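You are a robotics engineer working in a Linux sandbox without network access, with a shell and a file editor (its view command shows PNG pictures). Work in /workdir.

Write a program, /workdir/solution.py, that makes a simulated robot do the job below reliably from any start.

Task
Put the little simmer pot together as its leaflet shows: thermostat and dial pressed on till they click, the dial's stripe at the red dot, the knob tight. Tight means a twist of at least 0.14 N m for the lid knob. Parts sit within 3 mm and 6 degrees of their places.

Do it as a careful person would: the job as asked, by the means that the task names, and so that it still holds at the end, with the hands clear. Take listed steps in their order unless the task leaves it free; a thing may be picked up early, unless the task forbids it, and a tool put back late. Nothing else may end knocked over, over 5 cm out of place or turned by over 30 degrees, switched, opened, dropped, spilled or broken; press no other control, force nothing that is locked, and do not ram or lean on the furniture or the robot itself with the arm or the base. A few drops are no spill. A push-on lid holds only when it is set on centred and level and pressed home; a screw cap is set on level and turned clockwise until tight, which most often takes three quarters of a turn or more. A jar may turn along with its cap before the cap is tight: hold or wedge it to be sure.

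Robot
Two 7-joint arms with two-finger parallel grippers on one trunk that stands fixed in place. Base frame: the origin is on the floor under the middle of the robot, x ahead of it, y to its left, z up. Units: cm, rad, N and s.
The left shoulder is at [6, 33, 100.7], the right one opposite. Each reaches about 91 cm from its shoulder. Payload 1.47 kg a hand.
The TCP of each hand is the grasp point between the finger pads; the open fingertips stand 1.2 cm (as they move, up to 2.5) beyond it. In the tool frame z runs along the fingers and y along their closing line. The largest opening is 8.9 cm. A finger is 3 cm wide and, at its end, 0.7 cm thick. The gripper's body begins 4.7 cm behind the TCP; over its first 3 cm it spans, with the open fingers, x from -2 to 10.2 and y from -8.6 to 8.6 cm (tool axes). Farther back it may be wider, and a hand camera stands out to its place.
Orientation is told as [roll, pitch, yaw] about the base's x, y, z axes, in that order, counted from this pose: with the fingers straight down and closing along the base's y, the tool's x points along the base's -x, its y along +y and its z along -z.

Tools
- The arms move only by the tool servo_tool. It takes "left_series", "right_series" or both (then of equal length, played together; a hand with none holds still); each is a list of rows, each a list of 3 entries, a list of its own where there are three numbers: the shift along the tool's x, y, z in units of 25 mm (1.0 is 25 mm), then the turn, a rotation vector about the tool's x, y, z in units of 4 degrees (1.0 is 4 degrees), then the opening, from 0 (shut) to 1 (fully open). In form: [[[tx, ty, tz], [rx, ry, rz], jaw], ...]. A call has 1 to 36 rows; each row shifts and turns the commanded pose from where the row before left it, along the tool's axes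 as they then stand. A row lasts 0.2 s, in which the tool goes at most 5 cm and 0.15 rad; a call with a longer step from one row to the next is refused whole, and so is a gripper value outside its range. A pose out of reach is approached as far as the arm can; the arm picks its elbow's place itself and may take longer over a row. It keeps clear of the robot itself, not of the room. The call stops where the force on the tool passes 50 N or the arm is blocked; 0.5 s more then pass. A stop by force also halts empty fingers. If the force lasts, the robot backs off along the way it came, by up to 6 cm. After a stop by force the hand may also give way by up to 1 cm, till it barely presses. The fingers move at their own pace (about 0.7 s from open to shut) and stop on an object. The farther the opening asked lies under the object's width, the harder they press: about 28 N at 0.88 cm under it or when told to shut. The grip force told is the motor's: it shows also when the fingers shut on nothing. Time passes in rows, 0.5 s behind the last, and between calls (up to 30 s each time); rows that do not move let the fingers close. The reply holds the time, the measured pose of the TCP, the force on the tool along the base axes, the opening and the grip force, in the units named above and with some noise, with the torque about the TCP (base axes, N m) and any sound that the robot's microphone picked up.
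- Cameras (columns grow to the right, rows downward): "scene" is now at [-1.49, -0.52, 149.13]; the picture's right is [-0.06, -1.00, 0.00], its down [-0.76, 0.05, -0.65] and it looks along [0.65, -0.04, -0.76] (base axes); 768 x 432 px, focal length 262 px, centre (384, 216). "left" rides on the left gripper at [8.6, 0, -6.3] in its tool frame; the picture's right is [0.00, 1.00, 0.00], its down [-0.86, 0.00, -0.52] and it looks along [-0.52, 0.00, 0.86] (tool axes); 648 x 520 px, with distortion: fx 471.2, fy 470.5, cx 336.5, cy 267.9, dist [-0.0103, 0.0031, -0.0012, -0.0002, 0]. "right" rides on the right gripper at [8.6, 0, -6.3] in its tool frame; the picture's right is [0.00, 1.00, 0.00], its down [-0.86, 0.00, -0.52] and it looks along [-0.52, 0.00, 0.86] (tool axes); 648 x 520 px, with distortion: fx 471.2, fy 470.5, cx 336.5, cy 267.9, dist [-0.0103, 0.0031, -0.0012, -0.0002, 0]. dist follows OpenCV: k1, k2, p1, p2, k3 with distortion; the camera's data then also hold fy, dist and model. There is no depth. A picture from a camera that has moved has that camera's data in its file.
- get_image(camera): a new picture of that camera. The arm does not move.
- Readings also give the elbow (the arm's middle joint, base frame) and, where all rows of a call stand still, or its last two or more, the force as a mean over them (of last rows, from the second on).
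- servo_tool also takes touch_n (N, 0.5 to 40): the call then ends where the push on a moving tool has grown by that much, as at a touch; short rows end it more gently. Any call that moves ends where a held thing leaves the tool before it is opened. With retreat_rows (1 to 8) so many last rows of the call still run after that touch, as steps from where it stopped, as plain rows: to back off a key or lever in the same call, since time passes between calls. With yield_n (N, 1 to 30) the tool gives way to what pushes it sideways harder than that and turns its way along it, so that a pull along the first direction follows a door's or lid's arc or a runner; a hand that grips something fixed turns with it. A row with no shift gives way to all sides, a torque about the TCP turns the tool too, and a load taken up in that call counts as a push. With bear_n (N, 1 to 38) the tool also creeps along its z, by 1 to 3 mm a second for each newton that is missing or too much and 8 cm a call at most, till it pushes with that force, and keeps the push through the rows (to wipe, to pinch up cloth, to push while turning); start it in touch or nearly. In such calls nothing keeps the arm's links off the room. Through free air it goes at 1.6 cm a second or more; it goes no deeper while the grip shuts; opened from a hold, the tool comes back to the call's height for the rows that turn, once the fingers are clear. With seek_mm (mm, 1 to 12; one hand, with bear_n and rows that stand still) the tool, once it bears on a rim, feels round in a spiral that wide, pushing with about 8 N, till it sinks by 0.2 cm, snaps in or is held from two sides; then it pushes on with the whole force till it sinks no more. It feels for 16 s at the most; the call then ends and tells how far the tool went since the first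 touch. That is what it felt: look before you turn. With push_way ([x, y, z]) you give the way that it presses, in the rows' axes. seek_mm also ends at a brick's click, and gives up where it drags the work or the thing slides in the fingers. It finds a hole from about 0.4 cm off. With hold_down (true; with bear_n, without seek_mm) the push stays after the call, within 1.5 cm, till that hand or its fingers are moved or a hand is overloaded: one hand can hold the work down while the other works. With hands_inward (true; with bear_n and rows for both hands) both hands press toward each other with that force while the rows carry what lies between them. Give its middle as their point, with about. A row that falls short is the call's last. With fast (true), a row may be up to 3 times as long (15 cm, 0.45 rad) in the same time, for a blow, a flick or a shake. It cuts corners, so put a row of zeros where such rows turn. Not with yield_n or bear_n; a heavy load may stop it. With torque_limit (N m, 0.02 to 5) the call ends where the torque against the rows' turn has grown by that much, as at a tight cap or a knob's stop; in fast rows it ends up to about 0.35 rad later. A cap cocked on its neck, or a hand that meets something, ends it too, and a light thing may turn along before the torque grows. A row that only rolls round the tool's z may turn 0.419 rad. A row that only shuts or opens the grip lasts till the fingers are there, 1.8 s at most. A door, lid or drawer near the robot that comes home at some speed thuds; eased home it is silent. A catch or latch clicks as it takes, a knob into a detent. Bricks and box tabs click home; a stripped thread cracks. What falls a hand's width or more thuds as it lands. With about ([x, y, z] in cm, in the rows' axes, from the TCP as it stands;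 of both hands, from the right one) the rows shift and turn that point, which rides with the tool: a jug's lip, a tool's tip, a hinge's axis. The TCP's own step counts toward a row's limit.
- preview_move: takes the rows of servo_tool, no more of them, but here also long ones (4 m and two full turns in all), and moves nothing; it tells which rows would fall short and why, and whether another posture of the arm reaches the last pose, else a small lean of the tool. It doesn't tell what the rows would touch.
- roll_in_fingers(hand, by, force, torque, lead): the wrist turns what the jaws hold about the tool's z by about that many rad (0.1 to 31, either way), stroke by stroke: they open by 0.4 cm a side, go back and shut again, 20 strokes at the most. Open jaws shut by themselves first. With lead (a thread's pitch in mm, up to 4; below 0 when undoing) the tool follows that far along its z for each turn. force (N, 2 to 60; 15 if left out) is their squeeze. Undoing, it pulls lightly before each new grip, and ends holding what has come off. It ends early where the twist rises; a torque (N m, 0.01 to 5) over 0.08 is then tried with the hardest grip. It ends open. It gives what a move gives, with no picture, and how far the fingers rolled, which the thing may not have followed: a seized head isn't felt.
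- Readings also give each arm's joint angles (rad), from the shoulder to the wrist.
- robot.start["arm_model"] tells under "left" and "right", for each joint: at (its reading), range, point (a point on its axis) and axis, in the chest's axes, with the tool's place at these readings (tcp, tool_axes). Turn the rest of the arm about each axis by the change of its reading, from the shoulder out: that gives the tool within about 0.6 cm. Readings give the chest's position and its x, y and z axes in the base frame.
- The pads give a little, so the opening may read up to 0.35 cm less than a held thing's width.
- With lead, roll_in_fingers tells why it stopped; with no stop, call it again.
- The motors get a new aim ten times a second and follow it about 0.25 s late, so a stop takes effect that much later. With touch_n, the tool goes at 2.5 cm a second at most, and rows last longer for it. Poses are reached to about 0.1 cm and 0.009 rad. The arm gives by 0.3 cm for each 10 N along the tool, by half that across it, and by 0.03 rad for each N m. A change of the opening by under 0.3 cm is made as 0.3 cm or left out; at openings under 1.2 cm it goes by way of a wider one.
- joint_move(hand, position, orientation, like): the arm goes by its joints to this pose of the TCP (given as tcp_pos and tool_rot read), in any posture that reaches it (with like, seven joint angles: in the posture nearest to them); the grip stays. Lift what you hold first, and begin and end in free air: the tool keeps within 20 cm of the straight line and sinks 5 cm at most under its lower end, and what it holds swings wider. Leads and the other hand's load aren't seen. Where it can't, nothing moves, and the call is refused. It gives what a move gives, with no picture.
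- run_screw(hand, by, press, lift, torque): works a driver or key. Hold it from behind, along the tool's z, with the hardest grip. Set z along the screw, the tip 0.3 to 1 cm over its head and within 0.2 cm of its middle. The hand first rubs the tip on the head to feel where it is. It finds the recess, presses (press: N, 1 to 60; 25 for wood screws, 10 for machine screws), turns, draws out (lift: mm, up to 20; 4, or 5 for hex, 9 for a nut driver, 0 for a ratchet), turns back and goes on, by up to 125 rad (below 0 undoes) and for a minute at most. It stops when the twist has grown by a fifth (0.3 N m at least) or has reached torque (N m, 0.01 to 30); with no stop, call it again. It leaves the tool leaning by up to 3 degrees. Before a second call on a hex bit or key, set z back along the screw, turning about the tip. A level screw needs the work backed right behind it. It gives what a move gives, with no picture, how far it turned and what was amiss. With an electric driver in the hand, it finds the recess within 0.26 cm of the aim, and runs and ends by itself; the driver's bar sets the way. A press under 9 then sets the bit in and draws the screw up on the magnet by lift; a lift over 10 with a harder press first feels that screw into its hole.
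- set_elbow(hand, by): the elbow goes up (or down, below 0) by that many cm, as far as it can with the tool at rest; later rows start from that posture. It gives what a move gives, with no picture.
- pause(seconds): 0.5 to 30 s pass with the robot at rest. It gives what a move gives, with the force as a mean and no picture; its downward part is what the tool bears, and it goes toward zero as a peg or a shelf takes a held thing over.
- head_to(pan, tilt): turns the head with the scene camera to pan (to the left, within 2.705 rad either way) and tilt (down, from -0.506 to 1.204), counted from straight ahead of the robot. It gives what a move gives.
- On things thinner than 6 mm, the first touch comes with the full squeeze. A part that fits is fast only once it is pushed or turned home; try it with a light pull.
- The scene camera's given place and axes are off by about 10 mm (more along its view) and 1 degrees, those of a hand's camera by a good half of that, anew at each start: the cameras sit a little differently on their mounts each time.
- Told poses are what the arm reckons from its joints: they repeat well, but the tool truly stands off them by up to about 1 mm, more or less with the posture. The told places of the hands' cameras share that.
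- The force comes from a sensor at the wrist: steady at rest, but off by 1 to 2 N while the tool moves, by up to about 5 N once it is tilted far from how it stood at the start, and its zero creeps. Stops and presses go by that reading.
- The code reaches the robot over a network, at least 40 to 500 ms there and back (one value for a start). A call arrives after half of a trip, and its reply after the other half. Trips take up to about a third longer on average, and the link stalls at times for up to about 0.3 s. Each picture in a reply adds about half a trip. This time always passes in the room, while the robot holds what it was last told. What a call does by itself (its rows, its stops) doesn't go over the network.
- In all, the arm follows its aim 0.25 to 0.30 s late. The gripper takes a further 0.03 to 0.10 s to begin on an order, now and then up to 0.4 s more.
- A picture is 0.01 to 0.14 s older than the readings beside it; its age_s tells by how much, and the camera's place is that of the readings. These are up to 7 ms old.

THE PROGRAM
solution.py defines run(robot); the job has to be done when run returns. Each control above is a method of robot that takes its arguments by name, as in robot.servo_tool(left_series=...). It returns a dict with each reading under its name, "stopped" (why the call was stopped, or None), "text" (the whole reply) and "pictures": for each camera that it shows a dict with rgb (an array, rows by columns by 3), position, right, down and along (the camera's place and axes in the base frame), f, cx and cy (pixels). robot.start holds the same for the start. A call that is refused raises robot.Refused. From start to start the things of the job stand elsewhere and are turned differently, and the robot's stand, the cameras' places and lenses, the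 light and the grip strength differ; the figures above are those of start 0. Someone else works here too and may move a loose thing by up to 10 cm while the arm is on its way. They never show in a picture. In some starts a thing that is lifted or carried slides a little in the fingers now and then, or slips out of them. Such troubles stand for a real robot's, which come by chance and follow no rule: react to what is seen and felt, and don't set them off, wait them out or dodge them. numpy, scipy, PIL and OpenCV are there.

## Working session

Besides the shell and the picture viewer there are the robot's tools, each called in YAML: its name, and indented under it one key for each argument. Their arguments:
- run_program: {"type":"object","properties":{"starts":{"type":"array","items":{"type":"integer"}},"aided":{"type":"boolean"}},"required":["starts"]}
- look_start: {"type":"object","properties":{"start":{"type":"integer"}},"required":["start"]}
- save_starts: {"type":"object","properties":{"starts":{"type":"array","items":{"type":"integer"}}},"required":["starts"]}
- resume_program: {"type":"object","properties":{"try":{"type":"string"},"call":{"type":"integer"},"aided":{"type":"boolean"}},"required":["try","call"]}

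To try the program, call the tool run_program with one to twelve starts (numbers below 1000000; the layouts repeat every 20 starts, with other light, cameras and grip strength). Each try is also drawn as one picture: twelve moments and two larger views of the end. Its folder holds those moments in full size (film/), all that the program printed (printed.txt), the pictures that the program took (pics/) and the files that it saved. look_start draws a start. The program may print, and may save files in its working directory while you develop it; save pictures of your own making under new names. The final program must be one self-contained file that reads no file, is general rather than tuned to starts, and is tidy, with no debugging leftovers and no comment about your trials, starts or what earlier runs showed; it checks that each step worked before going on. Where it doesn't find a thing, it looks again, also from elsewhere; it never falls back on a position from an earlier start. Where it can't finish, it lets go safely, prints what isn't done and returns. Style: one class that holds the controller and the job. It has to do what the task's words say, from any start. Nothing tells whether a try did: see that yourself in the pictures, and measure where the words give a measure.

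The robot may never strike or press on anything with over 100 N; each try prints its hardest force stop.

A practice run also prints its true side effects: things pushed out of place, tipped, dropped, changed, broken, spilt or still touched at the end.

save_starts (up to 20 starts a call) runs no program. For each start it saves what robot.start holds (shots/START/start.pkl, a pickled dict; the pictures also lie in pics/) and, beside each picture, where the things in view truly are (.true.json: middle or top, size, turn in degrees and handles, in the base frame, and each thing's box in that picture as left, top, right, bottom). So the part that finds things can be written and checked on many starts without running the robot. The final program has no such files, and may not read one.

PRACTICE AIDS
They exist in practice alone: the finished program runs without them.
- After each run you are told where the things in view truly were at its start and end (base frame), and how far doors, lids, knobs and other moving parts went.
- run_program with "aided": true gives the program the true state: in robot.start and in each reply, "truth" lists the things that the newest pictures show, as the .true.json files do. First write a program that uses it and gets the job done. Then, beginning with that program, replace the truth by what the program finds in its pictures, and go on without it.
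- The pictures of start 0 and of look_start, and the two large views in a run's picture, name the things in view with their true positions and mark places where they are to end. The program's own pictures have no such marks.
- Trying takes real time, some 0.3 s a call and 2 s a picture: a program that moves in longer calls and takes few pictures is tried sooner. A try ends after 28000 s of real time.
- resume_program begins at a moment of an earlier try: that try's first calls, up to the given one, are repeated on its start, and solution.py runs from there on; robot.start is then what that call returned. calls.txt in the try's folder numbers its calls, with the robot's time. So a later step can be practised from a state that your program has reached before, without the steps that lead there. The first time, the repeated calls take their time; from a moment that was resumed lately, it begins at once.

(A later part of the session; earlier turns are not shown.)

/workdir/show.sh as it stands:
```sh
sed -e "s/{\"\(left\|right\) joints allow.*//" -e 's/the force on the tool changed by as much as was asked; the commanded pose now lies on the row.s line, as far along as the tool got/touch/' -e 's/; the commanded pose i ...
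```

run_program:
  starts: [110,111,112,113,114,115,116,117,118,119]

```text
start 110: the program ran to its end; ended at 967 s after 507 calls; force stops 0; side effects: none; picture: runs/021_start110/film.png
truly, at the start (base frame, cm): simmer pot base middle [46.2, -3.3, 76.8], turned -87.0 degrees; gold heat shield middle [54.0, 33.2, 74.7], turned 130.0 degrees; ceramic spacer middle [37.2, 20.9, 74.9], turned 15.0 degrees; ceramic spacer middle [32.1, 19.1, 74.9], turned 70.0 degrees; ceramic spacer middle [29.0, 26.3, 74.9], turned -41.0 degrees; grey heating plate middle [34.9, 36.6, 75.0], turned 161.0 degrees; white pot shell middle [51.3, 14.3, 79.1], turned 0.0 degrees; black side handle middle [27.3, 4.1, 75.0], turned -55.0 degrees; black side handle middle [29.1, -8.6, 75.0], turned -129.0 degrees; little crock middle [39.0, -25.9, 78.0], turned -84.0 degrees; little glass lid middle [38.1, -44.6, 76.4], turned -114.0 degrees; blue thermostat middle [34.2, 9.5, 75.0], turned -107.0 degrees; lid knob middle [24.5, -30.8, 75.3], turned -22.0 degrees; orange dial middle [26.2, -37.5, 74.9], turned -88.0 degrees; simmer pot leaflet middle [72.0, -11.6, 87.3], turned -89.0 degrees
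truly, at the end (base frame, cm): simmer pot base middle [46.2, -3.3, 76.8], turned -87.0 degrees; white pot shell middle [49.1, -3.0, 81.3], turned 94.0 degrees; black side handle middle [48.5, 6.0, 84.9], turned 94.0 degrees; black side handle middle [49.6, -12.1, 84.9], turned -86.0 degrees; little crock middle [49.2, -3.0, 83.7], turned -78.0 degrees; little glass lid middle [49.2, -3.0, 89.4], turned -110.0 degrees; lid knob middle [49.2, -3.0, 92.1], turned -40.0 degrees; orange dial middle [39.4, -3.7, 77.1], turned -85.0 degrees

start 111: the program ran to its end; ended at 1101 s after 521 calls; force stops 0; side effects: none; picture: runs/021_start111/film.png
truly, at the start (base frame, cm): simmer pot base middle [56.1, -12.7, 76.8], turned -90.0 degrees; gold heat shield middle [50.8, 29.2, 74.7], turned 1.0 degrees; ceramic spacer middle [41.7, -19.8, 74.9], turned -14.0 degrees; ceramic spacer middle [40.8, 21.9, 74.9], turned 94.0 degrees; ceramic spacer middle [38.1, -1.6, 74.9], turned -68.0 degrees; grey heating plate middle [46.7, 11.2, 75.0], turned -174.0 degrees; white pot shell middle [63.5, 4.5, 79.1], turned 0.0 degrees; black side handle middle [52.7, -37.2, 75.0], turned -141.0 degrees; black side handle middle [43.0, -43.0, 75.0], turned 3.0 degrees; little crock middle [65.6, -31.6, 78.0], turned -88.0 degrees; little glass lid middle [73.7, -52.6, 76.4], turned 129.0 degrees; blue thermostat middle [51.4, 0.3, 75.0], turned 14.0 degrees; lid knob middle [38.7, -26.5, 75.3], turned 166.0 degrees; orange dial middle [54.1, -48.2, 74.9], turned -148.0 degrees
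truly, at the end (base frame, cm): simmer pot base middle [56.1, -12.6, 76.8], turned -91.0 degrees; white pot shell middle [58.9, -12.6, 81.3], turned -90.0 degrees; black side handle middle [58.9, -3.5, 84.9], turned 90.0 degrees; black side handle middle [58.9, -21.6, 84.9], turned -90.0 degrees; little crock middle [59.0, -12.6, 83.7], turned -88.0 degrees; little glass lid middle [59.0, -12.7, 89.4], turned 126.0 degrees; lid knob middle [59.0, -12.7, 92.1], turned 168.0 degrees; orange dial middle [49.2, -12.6, 77.1], turned -92.0 degrees

start 112: the program ran to its end; ended at 999 s after 533 calls; force stops 0; side effects: none; picture: runs/021_start112/film.png
truly, at the start (base frame, cm): simmer pot base middle [56.5, 0.9, 76.8], turned -86.0 degrees; gold heat shield middle [63.7, 38.8, 74.7], turned 25.0 degrees; ceramic spacer middle [36.3, 10.2, 74.9], turned 70.0 degrees; ceramic spacer middle [38.5, 14.8, 74.9], turned 70.0 degrees; ceramic spacer middle [41.5, 11.1, 74.9], turned -156.0 degrees; grey heating plate middle [44.3, 35.9, 75.0], turned -78.0 degrees; white pot shell middle [58.5, 19.5, 79.1], turned 0.0 degrees; black side handle middle [39.0, -43.1, 75.0], turned 174.0 degrees; black side handle middle [42.5, -13.0, 75.0], turned 76.0 degrees; little crock middle [59.7, -19.0, 78.0], turned -102.0 degrees; little glass lid middle [55.1, -39.3, 76.4], turned 58.0 degrees; blue thermostat middle [46.0, 14.4, 75.0], turned 151.0 degrees; lid knob middle [39.1, -23.3, 75.3], turned -140.0 degrees; orange dial middle [38.6, -31.9, 74.9], turned -56.0 degrees; simmer pot leaflet middle [83.5, 4.2, 87.3], turned -90.0 degrees
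truly, at the end (base frame, cm): simmer pot base middle [56.6, 1.0, 76.8], turned -86.0 degrees; white pot shell middle [59.5, 1.1, 81.3], turned -86.0 degrees; black side handle middle [58.8, 10.1, 84.9], turned 94.0 degrees; black side handle middle [60.3, -7.9, 84.9], turned -86.0 degrees; little crock middle [59.7, 1.0, 83.7], turned -91.0 degrees; little glass lid middle [59.5, 1.0, 89.4], turned 89.0 degrees; lid knob middle [59.5, 1.0, 92.1], turned -122.0 degrees; orange dial middle [49.8, 0.5, 77.1], turned -82.0 degrees

start 113: the program ran to its end; ended at 297 s after 80 calls; force stops 0; side effects: none; picture: runs/021_start113/film.png
truly, at the start (base frame, cm): simmer pot base middle [66.6, 1.0, 76.8], turned -85.0 degrees; gold heat shield middle [74.9, 39.9, 74.7], turned -155.0 degrees; ceramic spacer middle [51.1, 2.5, 74.9], turned -54.0 degrees; ceramic spacer middle [44.7, -9.3, 74.9], turned -174.0 degrees; ceramic spacer middle [49.2, -2.7, 74.9], turned -69.0 degrees; grey heating plate middle [52.2, 39.9, 75.0], turned 69.0 degrees; white pot shell middle [69.0, 21.2, 79.1], turned -2.0 degrees; black side handle middle [49.3, -19.9, 75.0], turned 73.0 degrees; black side handle middle [48.2, -34.7, 75.0], turned 102.0 degrees; little crock middle [65.1, -20.0, 78.0], turned -111.0 degrees; little glass lid middle [71.0, -39.6, 76.4], turned 112.0 degrees; blue thermostat middle [49.2, 18.5, 75.3], turned -71.0 degrees; lid knob middle [49.0, -25.5, 75.3], turned -85.0 degrees; orange dial middle [54.2, -40.9, 74.9], turned 122.0 degrees
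truly, at the end (base frame, cm): simmer pot base middle [66.6, 1.0, 76.8], turned -85.0 degrees; gold heat shield middle [74.9, 39.9, 74.7], turned -155.0 degrees; ceramic spacer middle [51.1, 2.5, 74.9], turned -54.0 degrees; ceramic spacer middle [44.7, -9.3, 74.9], turned -174.0 degrees; ceramic spacer middle [49.2, -2.7, 74.9], turned -69.0 degrees; grey heating plate middle [52.2, 39.9, 75.0], turned 69.0 degrees; white pot shell middle [69.0, 21.2, 79.1], turned -2.0 degrees; black side handle middle [49.3, -19.9, 75.0], turned 73.0 degrees; black side handle middle [48.2, -34.7, 75.0], turned 102.0 degrees; little crock middle [65.1, -20.0, 78.0], turned -111.0 degrees; little glass lid middle [71.0, -39.6, 76.4], turned 112.0 degrees; blue thermostat middle [49.2, 18.5, 75.3], turned -71.0 degrees; lid knob middle [49.0, -25.5, 75.3], turned -85.0 degrees; orange dial middle [46.2, -45.3, 74.9], turned 126.0 degrees

start 114: the program ran to its end; ended at 1339 s after 583 calls; force stops 0; side effects: none; picture: runs/021_start114/film.png
truly, at the start (base frame, cm): simmer pot base middle [51.5, -8.8, 76.8], turned -86.0 degrees; gold heat shield middle [59.7, 31.2, 74.7], turned 145.0 degrees; ceramic spacer middle [32.8, -13.7, 74.9], turned 97.0 degrees; ceramic spacer middle [35.2, 10.2, 74.9], turned 9.0 degrees; ceramic spacer middle [31.1, 6.6, 74.9], turned 15.0 degrees; grey heating plate middle [38.9, 29.7, 75.0], turned -10.0 degrees; white pot shell middle [53.4, 12.2, 79.1], turned 0.0 degrees; black side handle middle [33.3, -22.8, 75.0], turned 111.0 degrees; black side handle middle [38.4, -48.9, 75.0], turned 78.0 degrees; little crock middle [56.0, -27.9, 78.0], turned -88.0 degrees; little glass lid middle [55.6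, -48.6, 76.4], turned 152.0 degrees; blue thermostat middle [38.4, 16.1, 75.0], turned 87.0 degrees; lid knob middle [39.1, -41.0, 75.3], turned -141.0 degrees; orange dial middle [43.5, -32.0, 74.9], turned -166.0 degrees; simmer pot leaflet middle [77.8, -7.3, 87.3], turned -86.0 degrees
truly, at the end (base frame, cm): simmer pot base middle [51.7, -8.8, 76.8], turned -85.0 degrees; white pot shell middle [54.6, -8.5, 81.3], turned -85.0 degrees; black side handle middle [53.9, 0.5, 84.9], turned 95.0 degrees; black side handle middle [55.4, -17.5, 84.9], turned -85.0 degrees; little crock middle [54.8, -8.4, 83.7], turned -87.0 degrees; little glass lid middle [54.7, -8.4, 89.4], turned 151.0 degrees; lid knob middle [54.8, -8.4, 92.1], turned -133.0 degrees; orange dial middle [44.9, -9.4, 77.1], turned -86.0 degrees

start 115: the program ran to its end; ended at 971 s after 542 calls; force stops 0; side effects: none; picture: runs/021_start115/film.png
truly, at the start (base frame, cm): simmer pot base middle [63.2, 0.8, 76.8], turned -93.0 degrees; gold heat shield middle [77.4, 38.7, 74.7], turned 51.0 degrees; ceramic spacer middle [61.0, 43.0, 74.9], turned -126.0 degrees; ceramic spacer middle [46.4, 7.0, 74.9], turned -87.0 degrees; ceramic spacer middle [77.1, -2.7, 74.9], turned 95.0 degrees; grey heating plate middle [49.9, 36.2, 75.0], turned -134.0 degrees; white pot shell middle [66.9, 18.6, 79.1], turned -1.0 degrees; black side handle middle [47.0, 11.7, 75.0], turned -82.0 degrees; black side handle middle [56.9, -39.6, 75.0], turned 55.0 degrees; little crock middle [67.1, -18.8, 78.0], turned -6.0 degrees; little glass lid middle [72.0, -37.9, 76.4], turned 133.0 degrees; blue thermostat middle [51.1, 18.5, 75.0], turned 57.0 degrees; lid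 knob middle [46.3, -32.9, 75.3], turned -162.0 degrees; orange dial middle [51.7, -31.8, 74.9], turned -82.0 degrees
truly, at the end (base frame, cm): simmer pot base middle [63.3, 0.8, 76.8], turned -93.0 degrees; white pot shell middle [66.1, 0.7, 81.3], turned -93.0 degrees; black side handle middle [66.6, 9.7, 84.9], turned 87.0 degrees; black side handle middle [65.6, -8.3, 84.9], turned -93.0 degrees; little crock middle [66.3, 0.6, 83.7], turned 25.0 degrees; little glass lid middle [66.2, 0.7, 89.4], turned -154.0 degrees; lid knob middle [66.2, 0.7, 92.1], turned 170.0 degrees; orange dial middle [56.5, 1.2, 77.1], turned -93.0 degrees

start 116: the program ran to its end; ended at 329 s after 120 calls; force stops 0; side effects: none; picture: runs/021_start116/film.png
truly, at the start (base frame, cm): simmer pot base middle [42.9, 0.5, 76.8], turned -88.0 degrees; gold heat shield middle [63.4, 34.6, 74.7], turned -93.0 degrees; ceramic spacer middle [26.1, 7.4, 74.9], turned -177.0 degrees; ceramic spacer middle [56.2, -3.1, 74.9], turned 103.0 degrees; ceramic spacer middle [26.7, 24.2, 74.9], turned 105.0 degrees; grey heating plate middle [36.8, 42.8, 75.0], turned -9.0 degrees; white pot shell middle [48.5, 19.5, 79.1], turned 0.0 degrees; black side handle middle [33.3, -27.0, 75.0], turned -81.0 degrees; black side handle middle [32.8, -16.1, 75.0], turned 141.0 degrees; little crock middle [47.1, -19.2, 78.0], turned 2.0 degrees; little glass lid middle [64.2, -33.8, 76.4], turned -14.0 degrees; blue thermostat middle [36.7, 32.2, 75.0], turned 74.0 degrees; lid knob middle [24.9, -20.0, 75.3], turned -152.0 degrees; orange dial middle [41.3, -30.8, 74.9], turned 100.0 degrees; simmer pot leaflet middle [70.3, 3.9, 87.3], turned -95.0 degrees
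truly, at the end (base frame, cm): simmer pot base middle [42.9, 0.5, 76.8], turned -88.0 degrees; gold heat shield middle [63.4, 34.6, 74.7], turned -93.0 degrees; ceramic spacer middle [26.1, 7.4, 74.9], turned -177.0 degrees; ceramic spacer middle [56.2, -3.1, 74.9], turned 103.0 degrees; ceramic spacer middle [26.7, 24.2, 74.9], turned 105.0 degrees; grey heating plate middle [36.8, 42.8, 75.0], turned -9.0 degrees; white pot shell middle [48.5, 19.5, 79.1], turned 0.0 degrees; black side handle middle [33.3, -27.0, 75.0], turned -81.0 degrees; black side handle middle [32.8, -16.1, 75.0], turned 141.0 degrees; little crock middle [42.6, -23.4, 78.0], turned 1.0 degrees; little glass lid middle [64.2, -33.8, 76.4], turned -14.0 degrees; blue thermostat middle [36.7, 32.2, 75.0], turned 74.0 degrees; lid knob middle [24.9, -20.0, 75.3], turned -152.0 degrees; orange dial middle [41.3, -30.8, 74.9], turned 100.0 degrees

start 117: the program ran to its end; ended at 1154 s after 559 calls; force stops 0; side effects: none; picture: runs/021_start117/film.png
truly, at the start (base frame, cm): simmer pot base middle [46.9, 0.9, 76.8], turned -85.0 degrees; gold heat shield middle [60.3, 37.7, 74.7], turned 93.0 degrees; ceramic spacer middle [28.3, 15.2, 74.9], turned -26.0 degrees; ceramic spacer middle [31.1, 21.4, 74.9], turned 132.0 degrees; ceramic spacer middle [36.5, 23.5, 74.9], turned 54.0 degrees; grey heating plate middle [33.2, 36.6, 75.0], turned 4.0 degrees; white pot shell middle [50.7, 19.9, 79.1], turned -1.0 degrees; black side handle middle [30.4, -12.0, 75.0], turned -106.0 degrees; black side handle middle [27.7, -30.7, 75.0], turned -33.0 degrees; little crock middle [49.4, -18.0, 78.0], turned -88.0 degrees; little glass lid middle [53.7, -37.5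, 76.4], turned 151.0 degrees; blue thermostat middle [37.2, 15.4, 75.0], turned 139.0 degrees; lid knob middle [34.6, -28.8, 75.3], turned -117.0 degrees; orange dial middle [34.5, -36.4, 74.9], turned -58.0 degrees; simmer pot leaflet middle [74.3, -6.3, 87.3], turned -91.0 degrees
truly, at the end (base frame, cm): simmer pot base middle [47.3, 0.7, 76.8], turned -87.0 degrees; white pot shell middle [50.2, 0.7, 81.3], turned -87.0 degrees; black side handle middle [50.7, -8.3, 84.9], turned -87.0 degrees; black side handle middle [49.8, 9.7, 84.9], turned 93.0 degrees; little crock middle [50.2, 0.7, 83.7], turned -81.0 degrees; little glass lid middle [50.2, 0.7, 89.4], turned 153.0 degrees; lid knob middle [50.2, 0.7, 92.1], turned -111.0 degrees; orange dial middle [40.5, 0.3, 77.1], turned -86.0 degrees

start 118: the program ran to its end; ended at 1244 s after 569 calls; force stops 0; side effects: none; picture: runs/021_start118/film.png
truly, at the start (base frame, cm): simmer pot base middle [47.8, 1.0, 76.8], turned -85.0 degrees; gold heat shield middle [50.3, 45.6, 74.7], turned -40.0 degrees; ceramic spacer middle [34.1, 13.8, 74.9], turned 17.0 degrees; ceramic spacer middle [33.5, 19.2, 74.9], turned -132.0 degrees; ceramic spacer middle [30.8, 6.6, 74.9], turned 121.0 degrees; grey heating plate middle [31.5, 33.2, 75.0], turned 168.0 degrees; white pot shell middle [48.5, 19.5, 79.1], turned 0.0 degrees; black side handle middle [32.9, -5.3, 75.0], turned 178.0 degrees; black side handle middle [31.8, -17.7, 75.0], turned -114.0 degrees; little crock middle [58.5, -36.3, 78.0], turned 88.0 degrees; little glass lid middle [37.5, -38.7, 76.4], turned 54.0 degrees; blue thermostat middle [47.6, 29.4, 75.0], turned -166.0 degrees; lid knob middle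 [44.4, -18.6, 75.3], turned 123.0 degrees; orange dial middle [23.8, -28.8, 74.9], turned -111.0 degrees; simmer pot leaflet middle [70.9, 7.5, 87.3], turned -92.0 degrees
truly, at the end (base frame, cm): simmer pot base middle [47.7, 1.1, 76.8], turned -85.0 degrees; white pot shell middle [50.6, 1.3, 81.3], turned -85.0 degrees; black side handle middle [51.5, -7.7, 84.9], turned -85.0 degrees; black side handle middle [49.7, 10.3, 84.9], turned 95.0 degrees; little crock middle [50.6, 1.2, 83.7], turned 94.0 degrees; little glass lid middle [50.4, 1.3, 89.4], turned 48.0 degrees; lid knob middle [50.4, 1.3, 92.1], turned 126.0 degrees; orange dial middle [40.9, 0.4, 77.1], turned -82.0 degrees

start 119: the program ran to its end; ended at 1156 s after 507 calls; force stops 0; side effects: none; picture: runs/021_start119/film.png
truly, at the start (base frame, cm): simmer pot base middle [48.2, -4.0, 76.8], turned -90.0 degrees; gold heat shield middle [71.1, 32.2, 74.7], turned 19.0 degrees; ceramic spacer middle [40.8, 24.6, 74.9], turned -102.0 degrees; ceramic spacer middle [54.3, 28.3, 74.9], turned -94.0 degrees; ceramic spacer middle [30.7, -8.5, 74.9], turned 132.0 degrees; grey heating plate middle [38.6, 35.5, 75.0], turned 139.0 degrees; white pot shell middle [51.5, 13.8, 79.1], turned 5.0 degrees; black side handle middle [32.8, -16.6, 75.0], turned 82.0 degrees; black side handle middle [35.3, -46.7, 75.0], turned 63.0 degrees; little crock middle [50.2, -24.1, 78.0], turned -67.0 degrees; little glass lid middle [48.2, -45.5, 76.4], turned 94.0 degrees; blue thermostat middle [35.8, 12.0, 75.0], turned -50.0 degrees; lid knob middle [33.0, -24.8, 75.3], turned 19.0 degrees; orange dial middle [30.4, -32.6, 74.9], turned 160.0 degrees
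truly, at the end (base frame, cm): simmer pot base middle [48.1, -3.9, 76.8], turned -91.0 degrees; white pot shell middle [50.9, -3.8, 81.3], turned -91.0 degrees; black side handle middle [50.7, -12.8, 84.9], turned -91.0 degrees; black side handle middle [51.2, 5.2, 84.9], turned 89.0 degrees; little crock middle [51.0, -3.8, 83.7], turned -64.0 degrees; little glass lid middle [51.0, -3.8, 89.4], turned 102.0 degrees; lid knob middle [51.0, -3.8, 92.1], turned 28.0 degrees; orange dial middle [41.2, -3.8, 77.1], turned -89.0 degrees
```

```bash
cd /workdir && sh show.sh runs/021_start113 220
```

```text
28 area [41.16 104.41 -48.5 51. ] leaflet [84.41 -5.25 74.09 . . 10.31] missing [] [right [.28 .07 -.84 .1 -.37 -.2 ] [-.09 -.01 .03] left [.38 -.01 -.17 -. -1.06 1.28] [.13 . .03]]
28 base6910.69 spacer5130.90 spacer45-90.84 spacer49-30.84 lid71-390.81 crock65-200.79 handle49-200.75 shell69210.73 handle48-350.73 knob49-250.70 shield75400.68 dial54-410.68 thermostat49190.67 plate52400.64
28 plan dial right cost 5.6 at [54.2 -40.8] s0.68 yaw -1.72>0.87 tilt .30>0.30 1.0s
31 plan dial right cost 5.0 at [54.11 -40.85] s0.63 yaw -1.74>0.87 tilt .30>0.30 1.9s
the dial is not in the fingers as it should be
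64 plan dial None .8s
64 plan dial None .9s
64 plan dial None 1.1s
64 plan dial None .9s
no way to bring the dial to its place
66 plan dial None 1.3s
66 plan dial None 2.9s
66 plan dial None 1.6s
66 plan dial None 1.3s
no way to bring the dial to its place
68 plan dial None .8s
68 plan dial None .9s
68 plan dial None .9s
68 plan dial None .9s
no way to bring the dial to its place
70 plan dial None 1.2s
70 plan dial None .8s
70 plan dial None .8s
70 plan dial None .8s
no way to bring the dial to its place
72 plan dial None .7s
72 plan dial None .8s
72 plan dial None .9s
72 plan dial None .8s
no way to bring the dial to its place
74 plan dial None .7s
74 plan dial None .7s
74 plan dial None 1.1s
74 plan dial None .9s
no way to bring the dial to its place
76 plan dial None .7s
76 plan dial None .8s
76 plan dial None .9s
76 plan dial None .8s
no way to bring the dial to its place
Not done: place the dial click the dial place the shield place the thermostat click the thermostat place the spacer place the spacer place the spacer place the plate place the shell place the handle place the handle plac



END []
 
```

```bash
cd /workdir && sh show.sh runs/021_start116 220
```

```text
52 area [21.01 80.76 -48.63 50.87] leaflet [60.76 3.62 74.1 . . -4.58] missing [] [right [.33 -.26 .22 -.13 .43 -.29] [.03 -.05 .04] left [-.09 .15 -.24 .46 -.26 -1.07] [-.04 .12 .02]]
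52 base4610.72 lid64-340.92 spacer27240.86 thermostat3631L0.85 crock47-190.81 spacer2670.80 spacer56-30.80 handle33-160.79 knob25-200.77 handle33-270.77 shield63350.71 dial41-310.71 shell48190.70 plate37430.70
52 plan dial right cost 3.4 at [41.4 -30.75] s0.71 yaw .71>-2.57 tilt .00>0.00 1.6s
54 plan dial right cost 2.9 at [41.3 -30.79] s0.68 yaw .71>-2.57 tilt .00>0.00 1.4s
the fingers met something on their way to the dial
60 plan dial right cost 3.5 at [41.3 -30.79] s0.68 yaw .71>-2.58 tilt .00>0.00 1.5s
62 plan dial right cost 3.2 at [41.31 -30.77] s0.67 yaw .69>-2.58 tilt .00>0.00 2.8s
the fingers met something on their way to the dial
68 plan dial right cost 3.8 at [41.31 -30.77] s0.67 yaw .69>-2.58 tilt .00>0.00 1.6s
70 plan dial right cost 3.0 at [41.34 -30.79] s0.69 yaw .69>-2.58 tilt .00>0.00 1.6s
the fingers met something on their way to the dial
76 plan dial right cost 3.7 at [41.34 -30.79] s0.69 yaw .69>-2.58 tilt .00>0.00 1.6s
78 plan dial right cost 3.5 at [41.32 -30.78] s0.68 yaw .69>-2.58 tilt .00>0.00 1.6s
the fingers met something on their way to the dial
84 plan dial right cost 3.6 at [41.32 -30.78] s0.68 yaw .69>-2.58 tilt .00>0.00 7.6s
86 plan dial right cost 3.8 at [41.31 -30.8 ] s0.67 yaw .69>-2.58 tilt .00>0.00 1.7s
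the fingers met something on their way to the dial
92 plan dial right cost 4.1 at [41.31 -30.8 ] s0.67 yaw .69>-2.58 tilt .00>0.00 1.9s
94 plan dial right cost 4.0 at [41.31 -30.78] s0.67 yaw .69>-2.58 tilt .00>0.00 1.7s
the fingers met something on their way to the dial
100 plan dial right cost 4.0 at [41.31 -30.78] s0.67 yaw .69>-2.58 tilt .00>0.00 1.4s
102 plan dial right cost 3.4 at [41.31 -30.79] s0.67 yaw .69>-2.58 tilt .00>0.00 1.7s
the fingers met something on their way to the dial
108 plan dial right cost 3.7 at [41.31 -30.79] s0.67 yaw .69>-2.58 tilt .00>0.00 3.2s
110 plan dial right cost 3.5 at [41.32 -30.78] s0.68 yaw .69>-2.58 tilt .00>0.00 1.5s
the fingers met something on their way to the dial
Not done: place the dial click the dial place the shield place the thermostat click the thermostat place the spacer place the spacer place the spacer place the plate place the shell place the handle place the handle plac



END []
 
```

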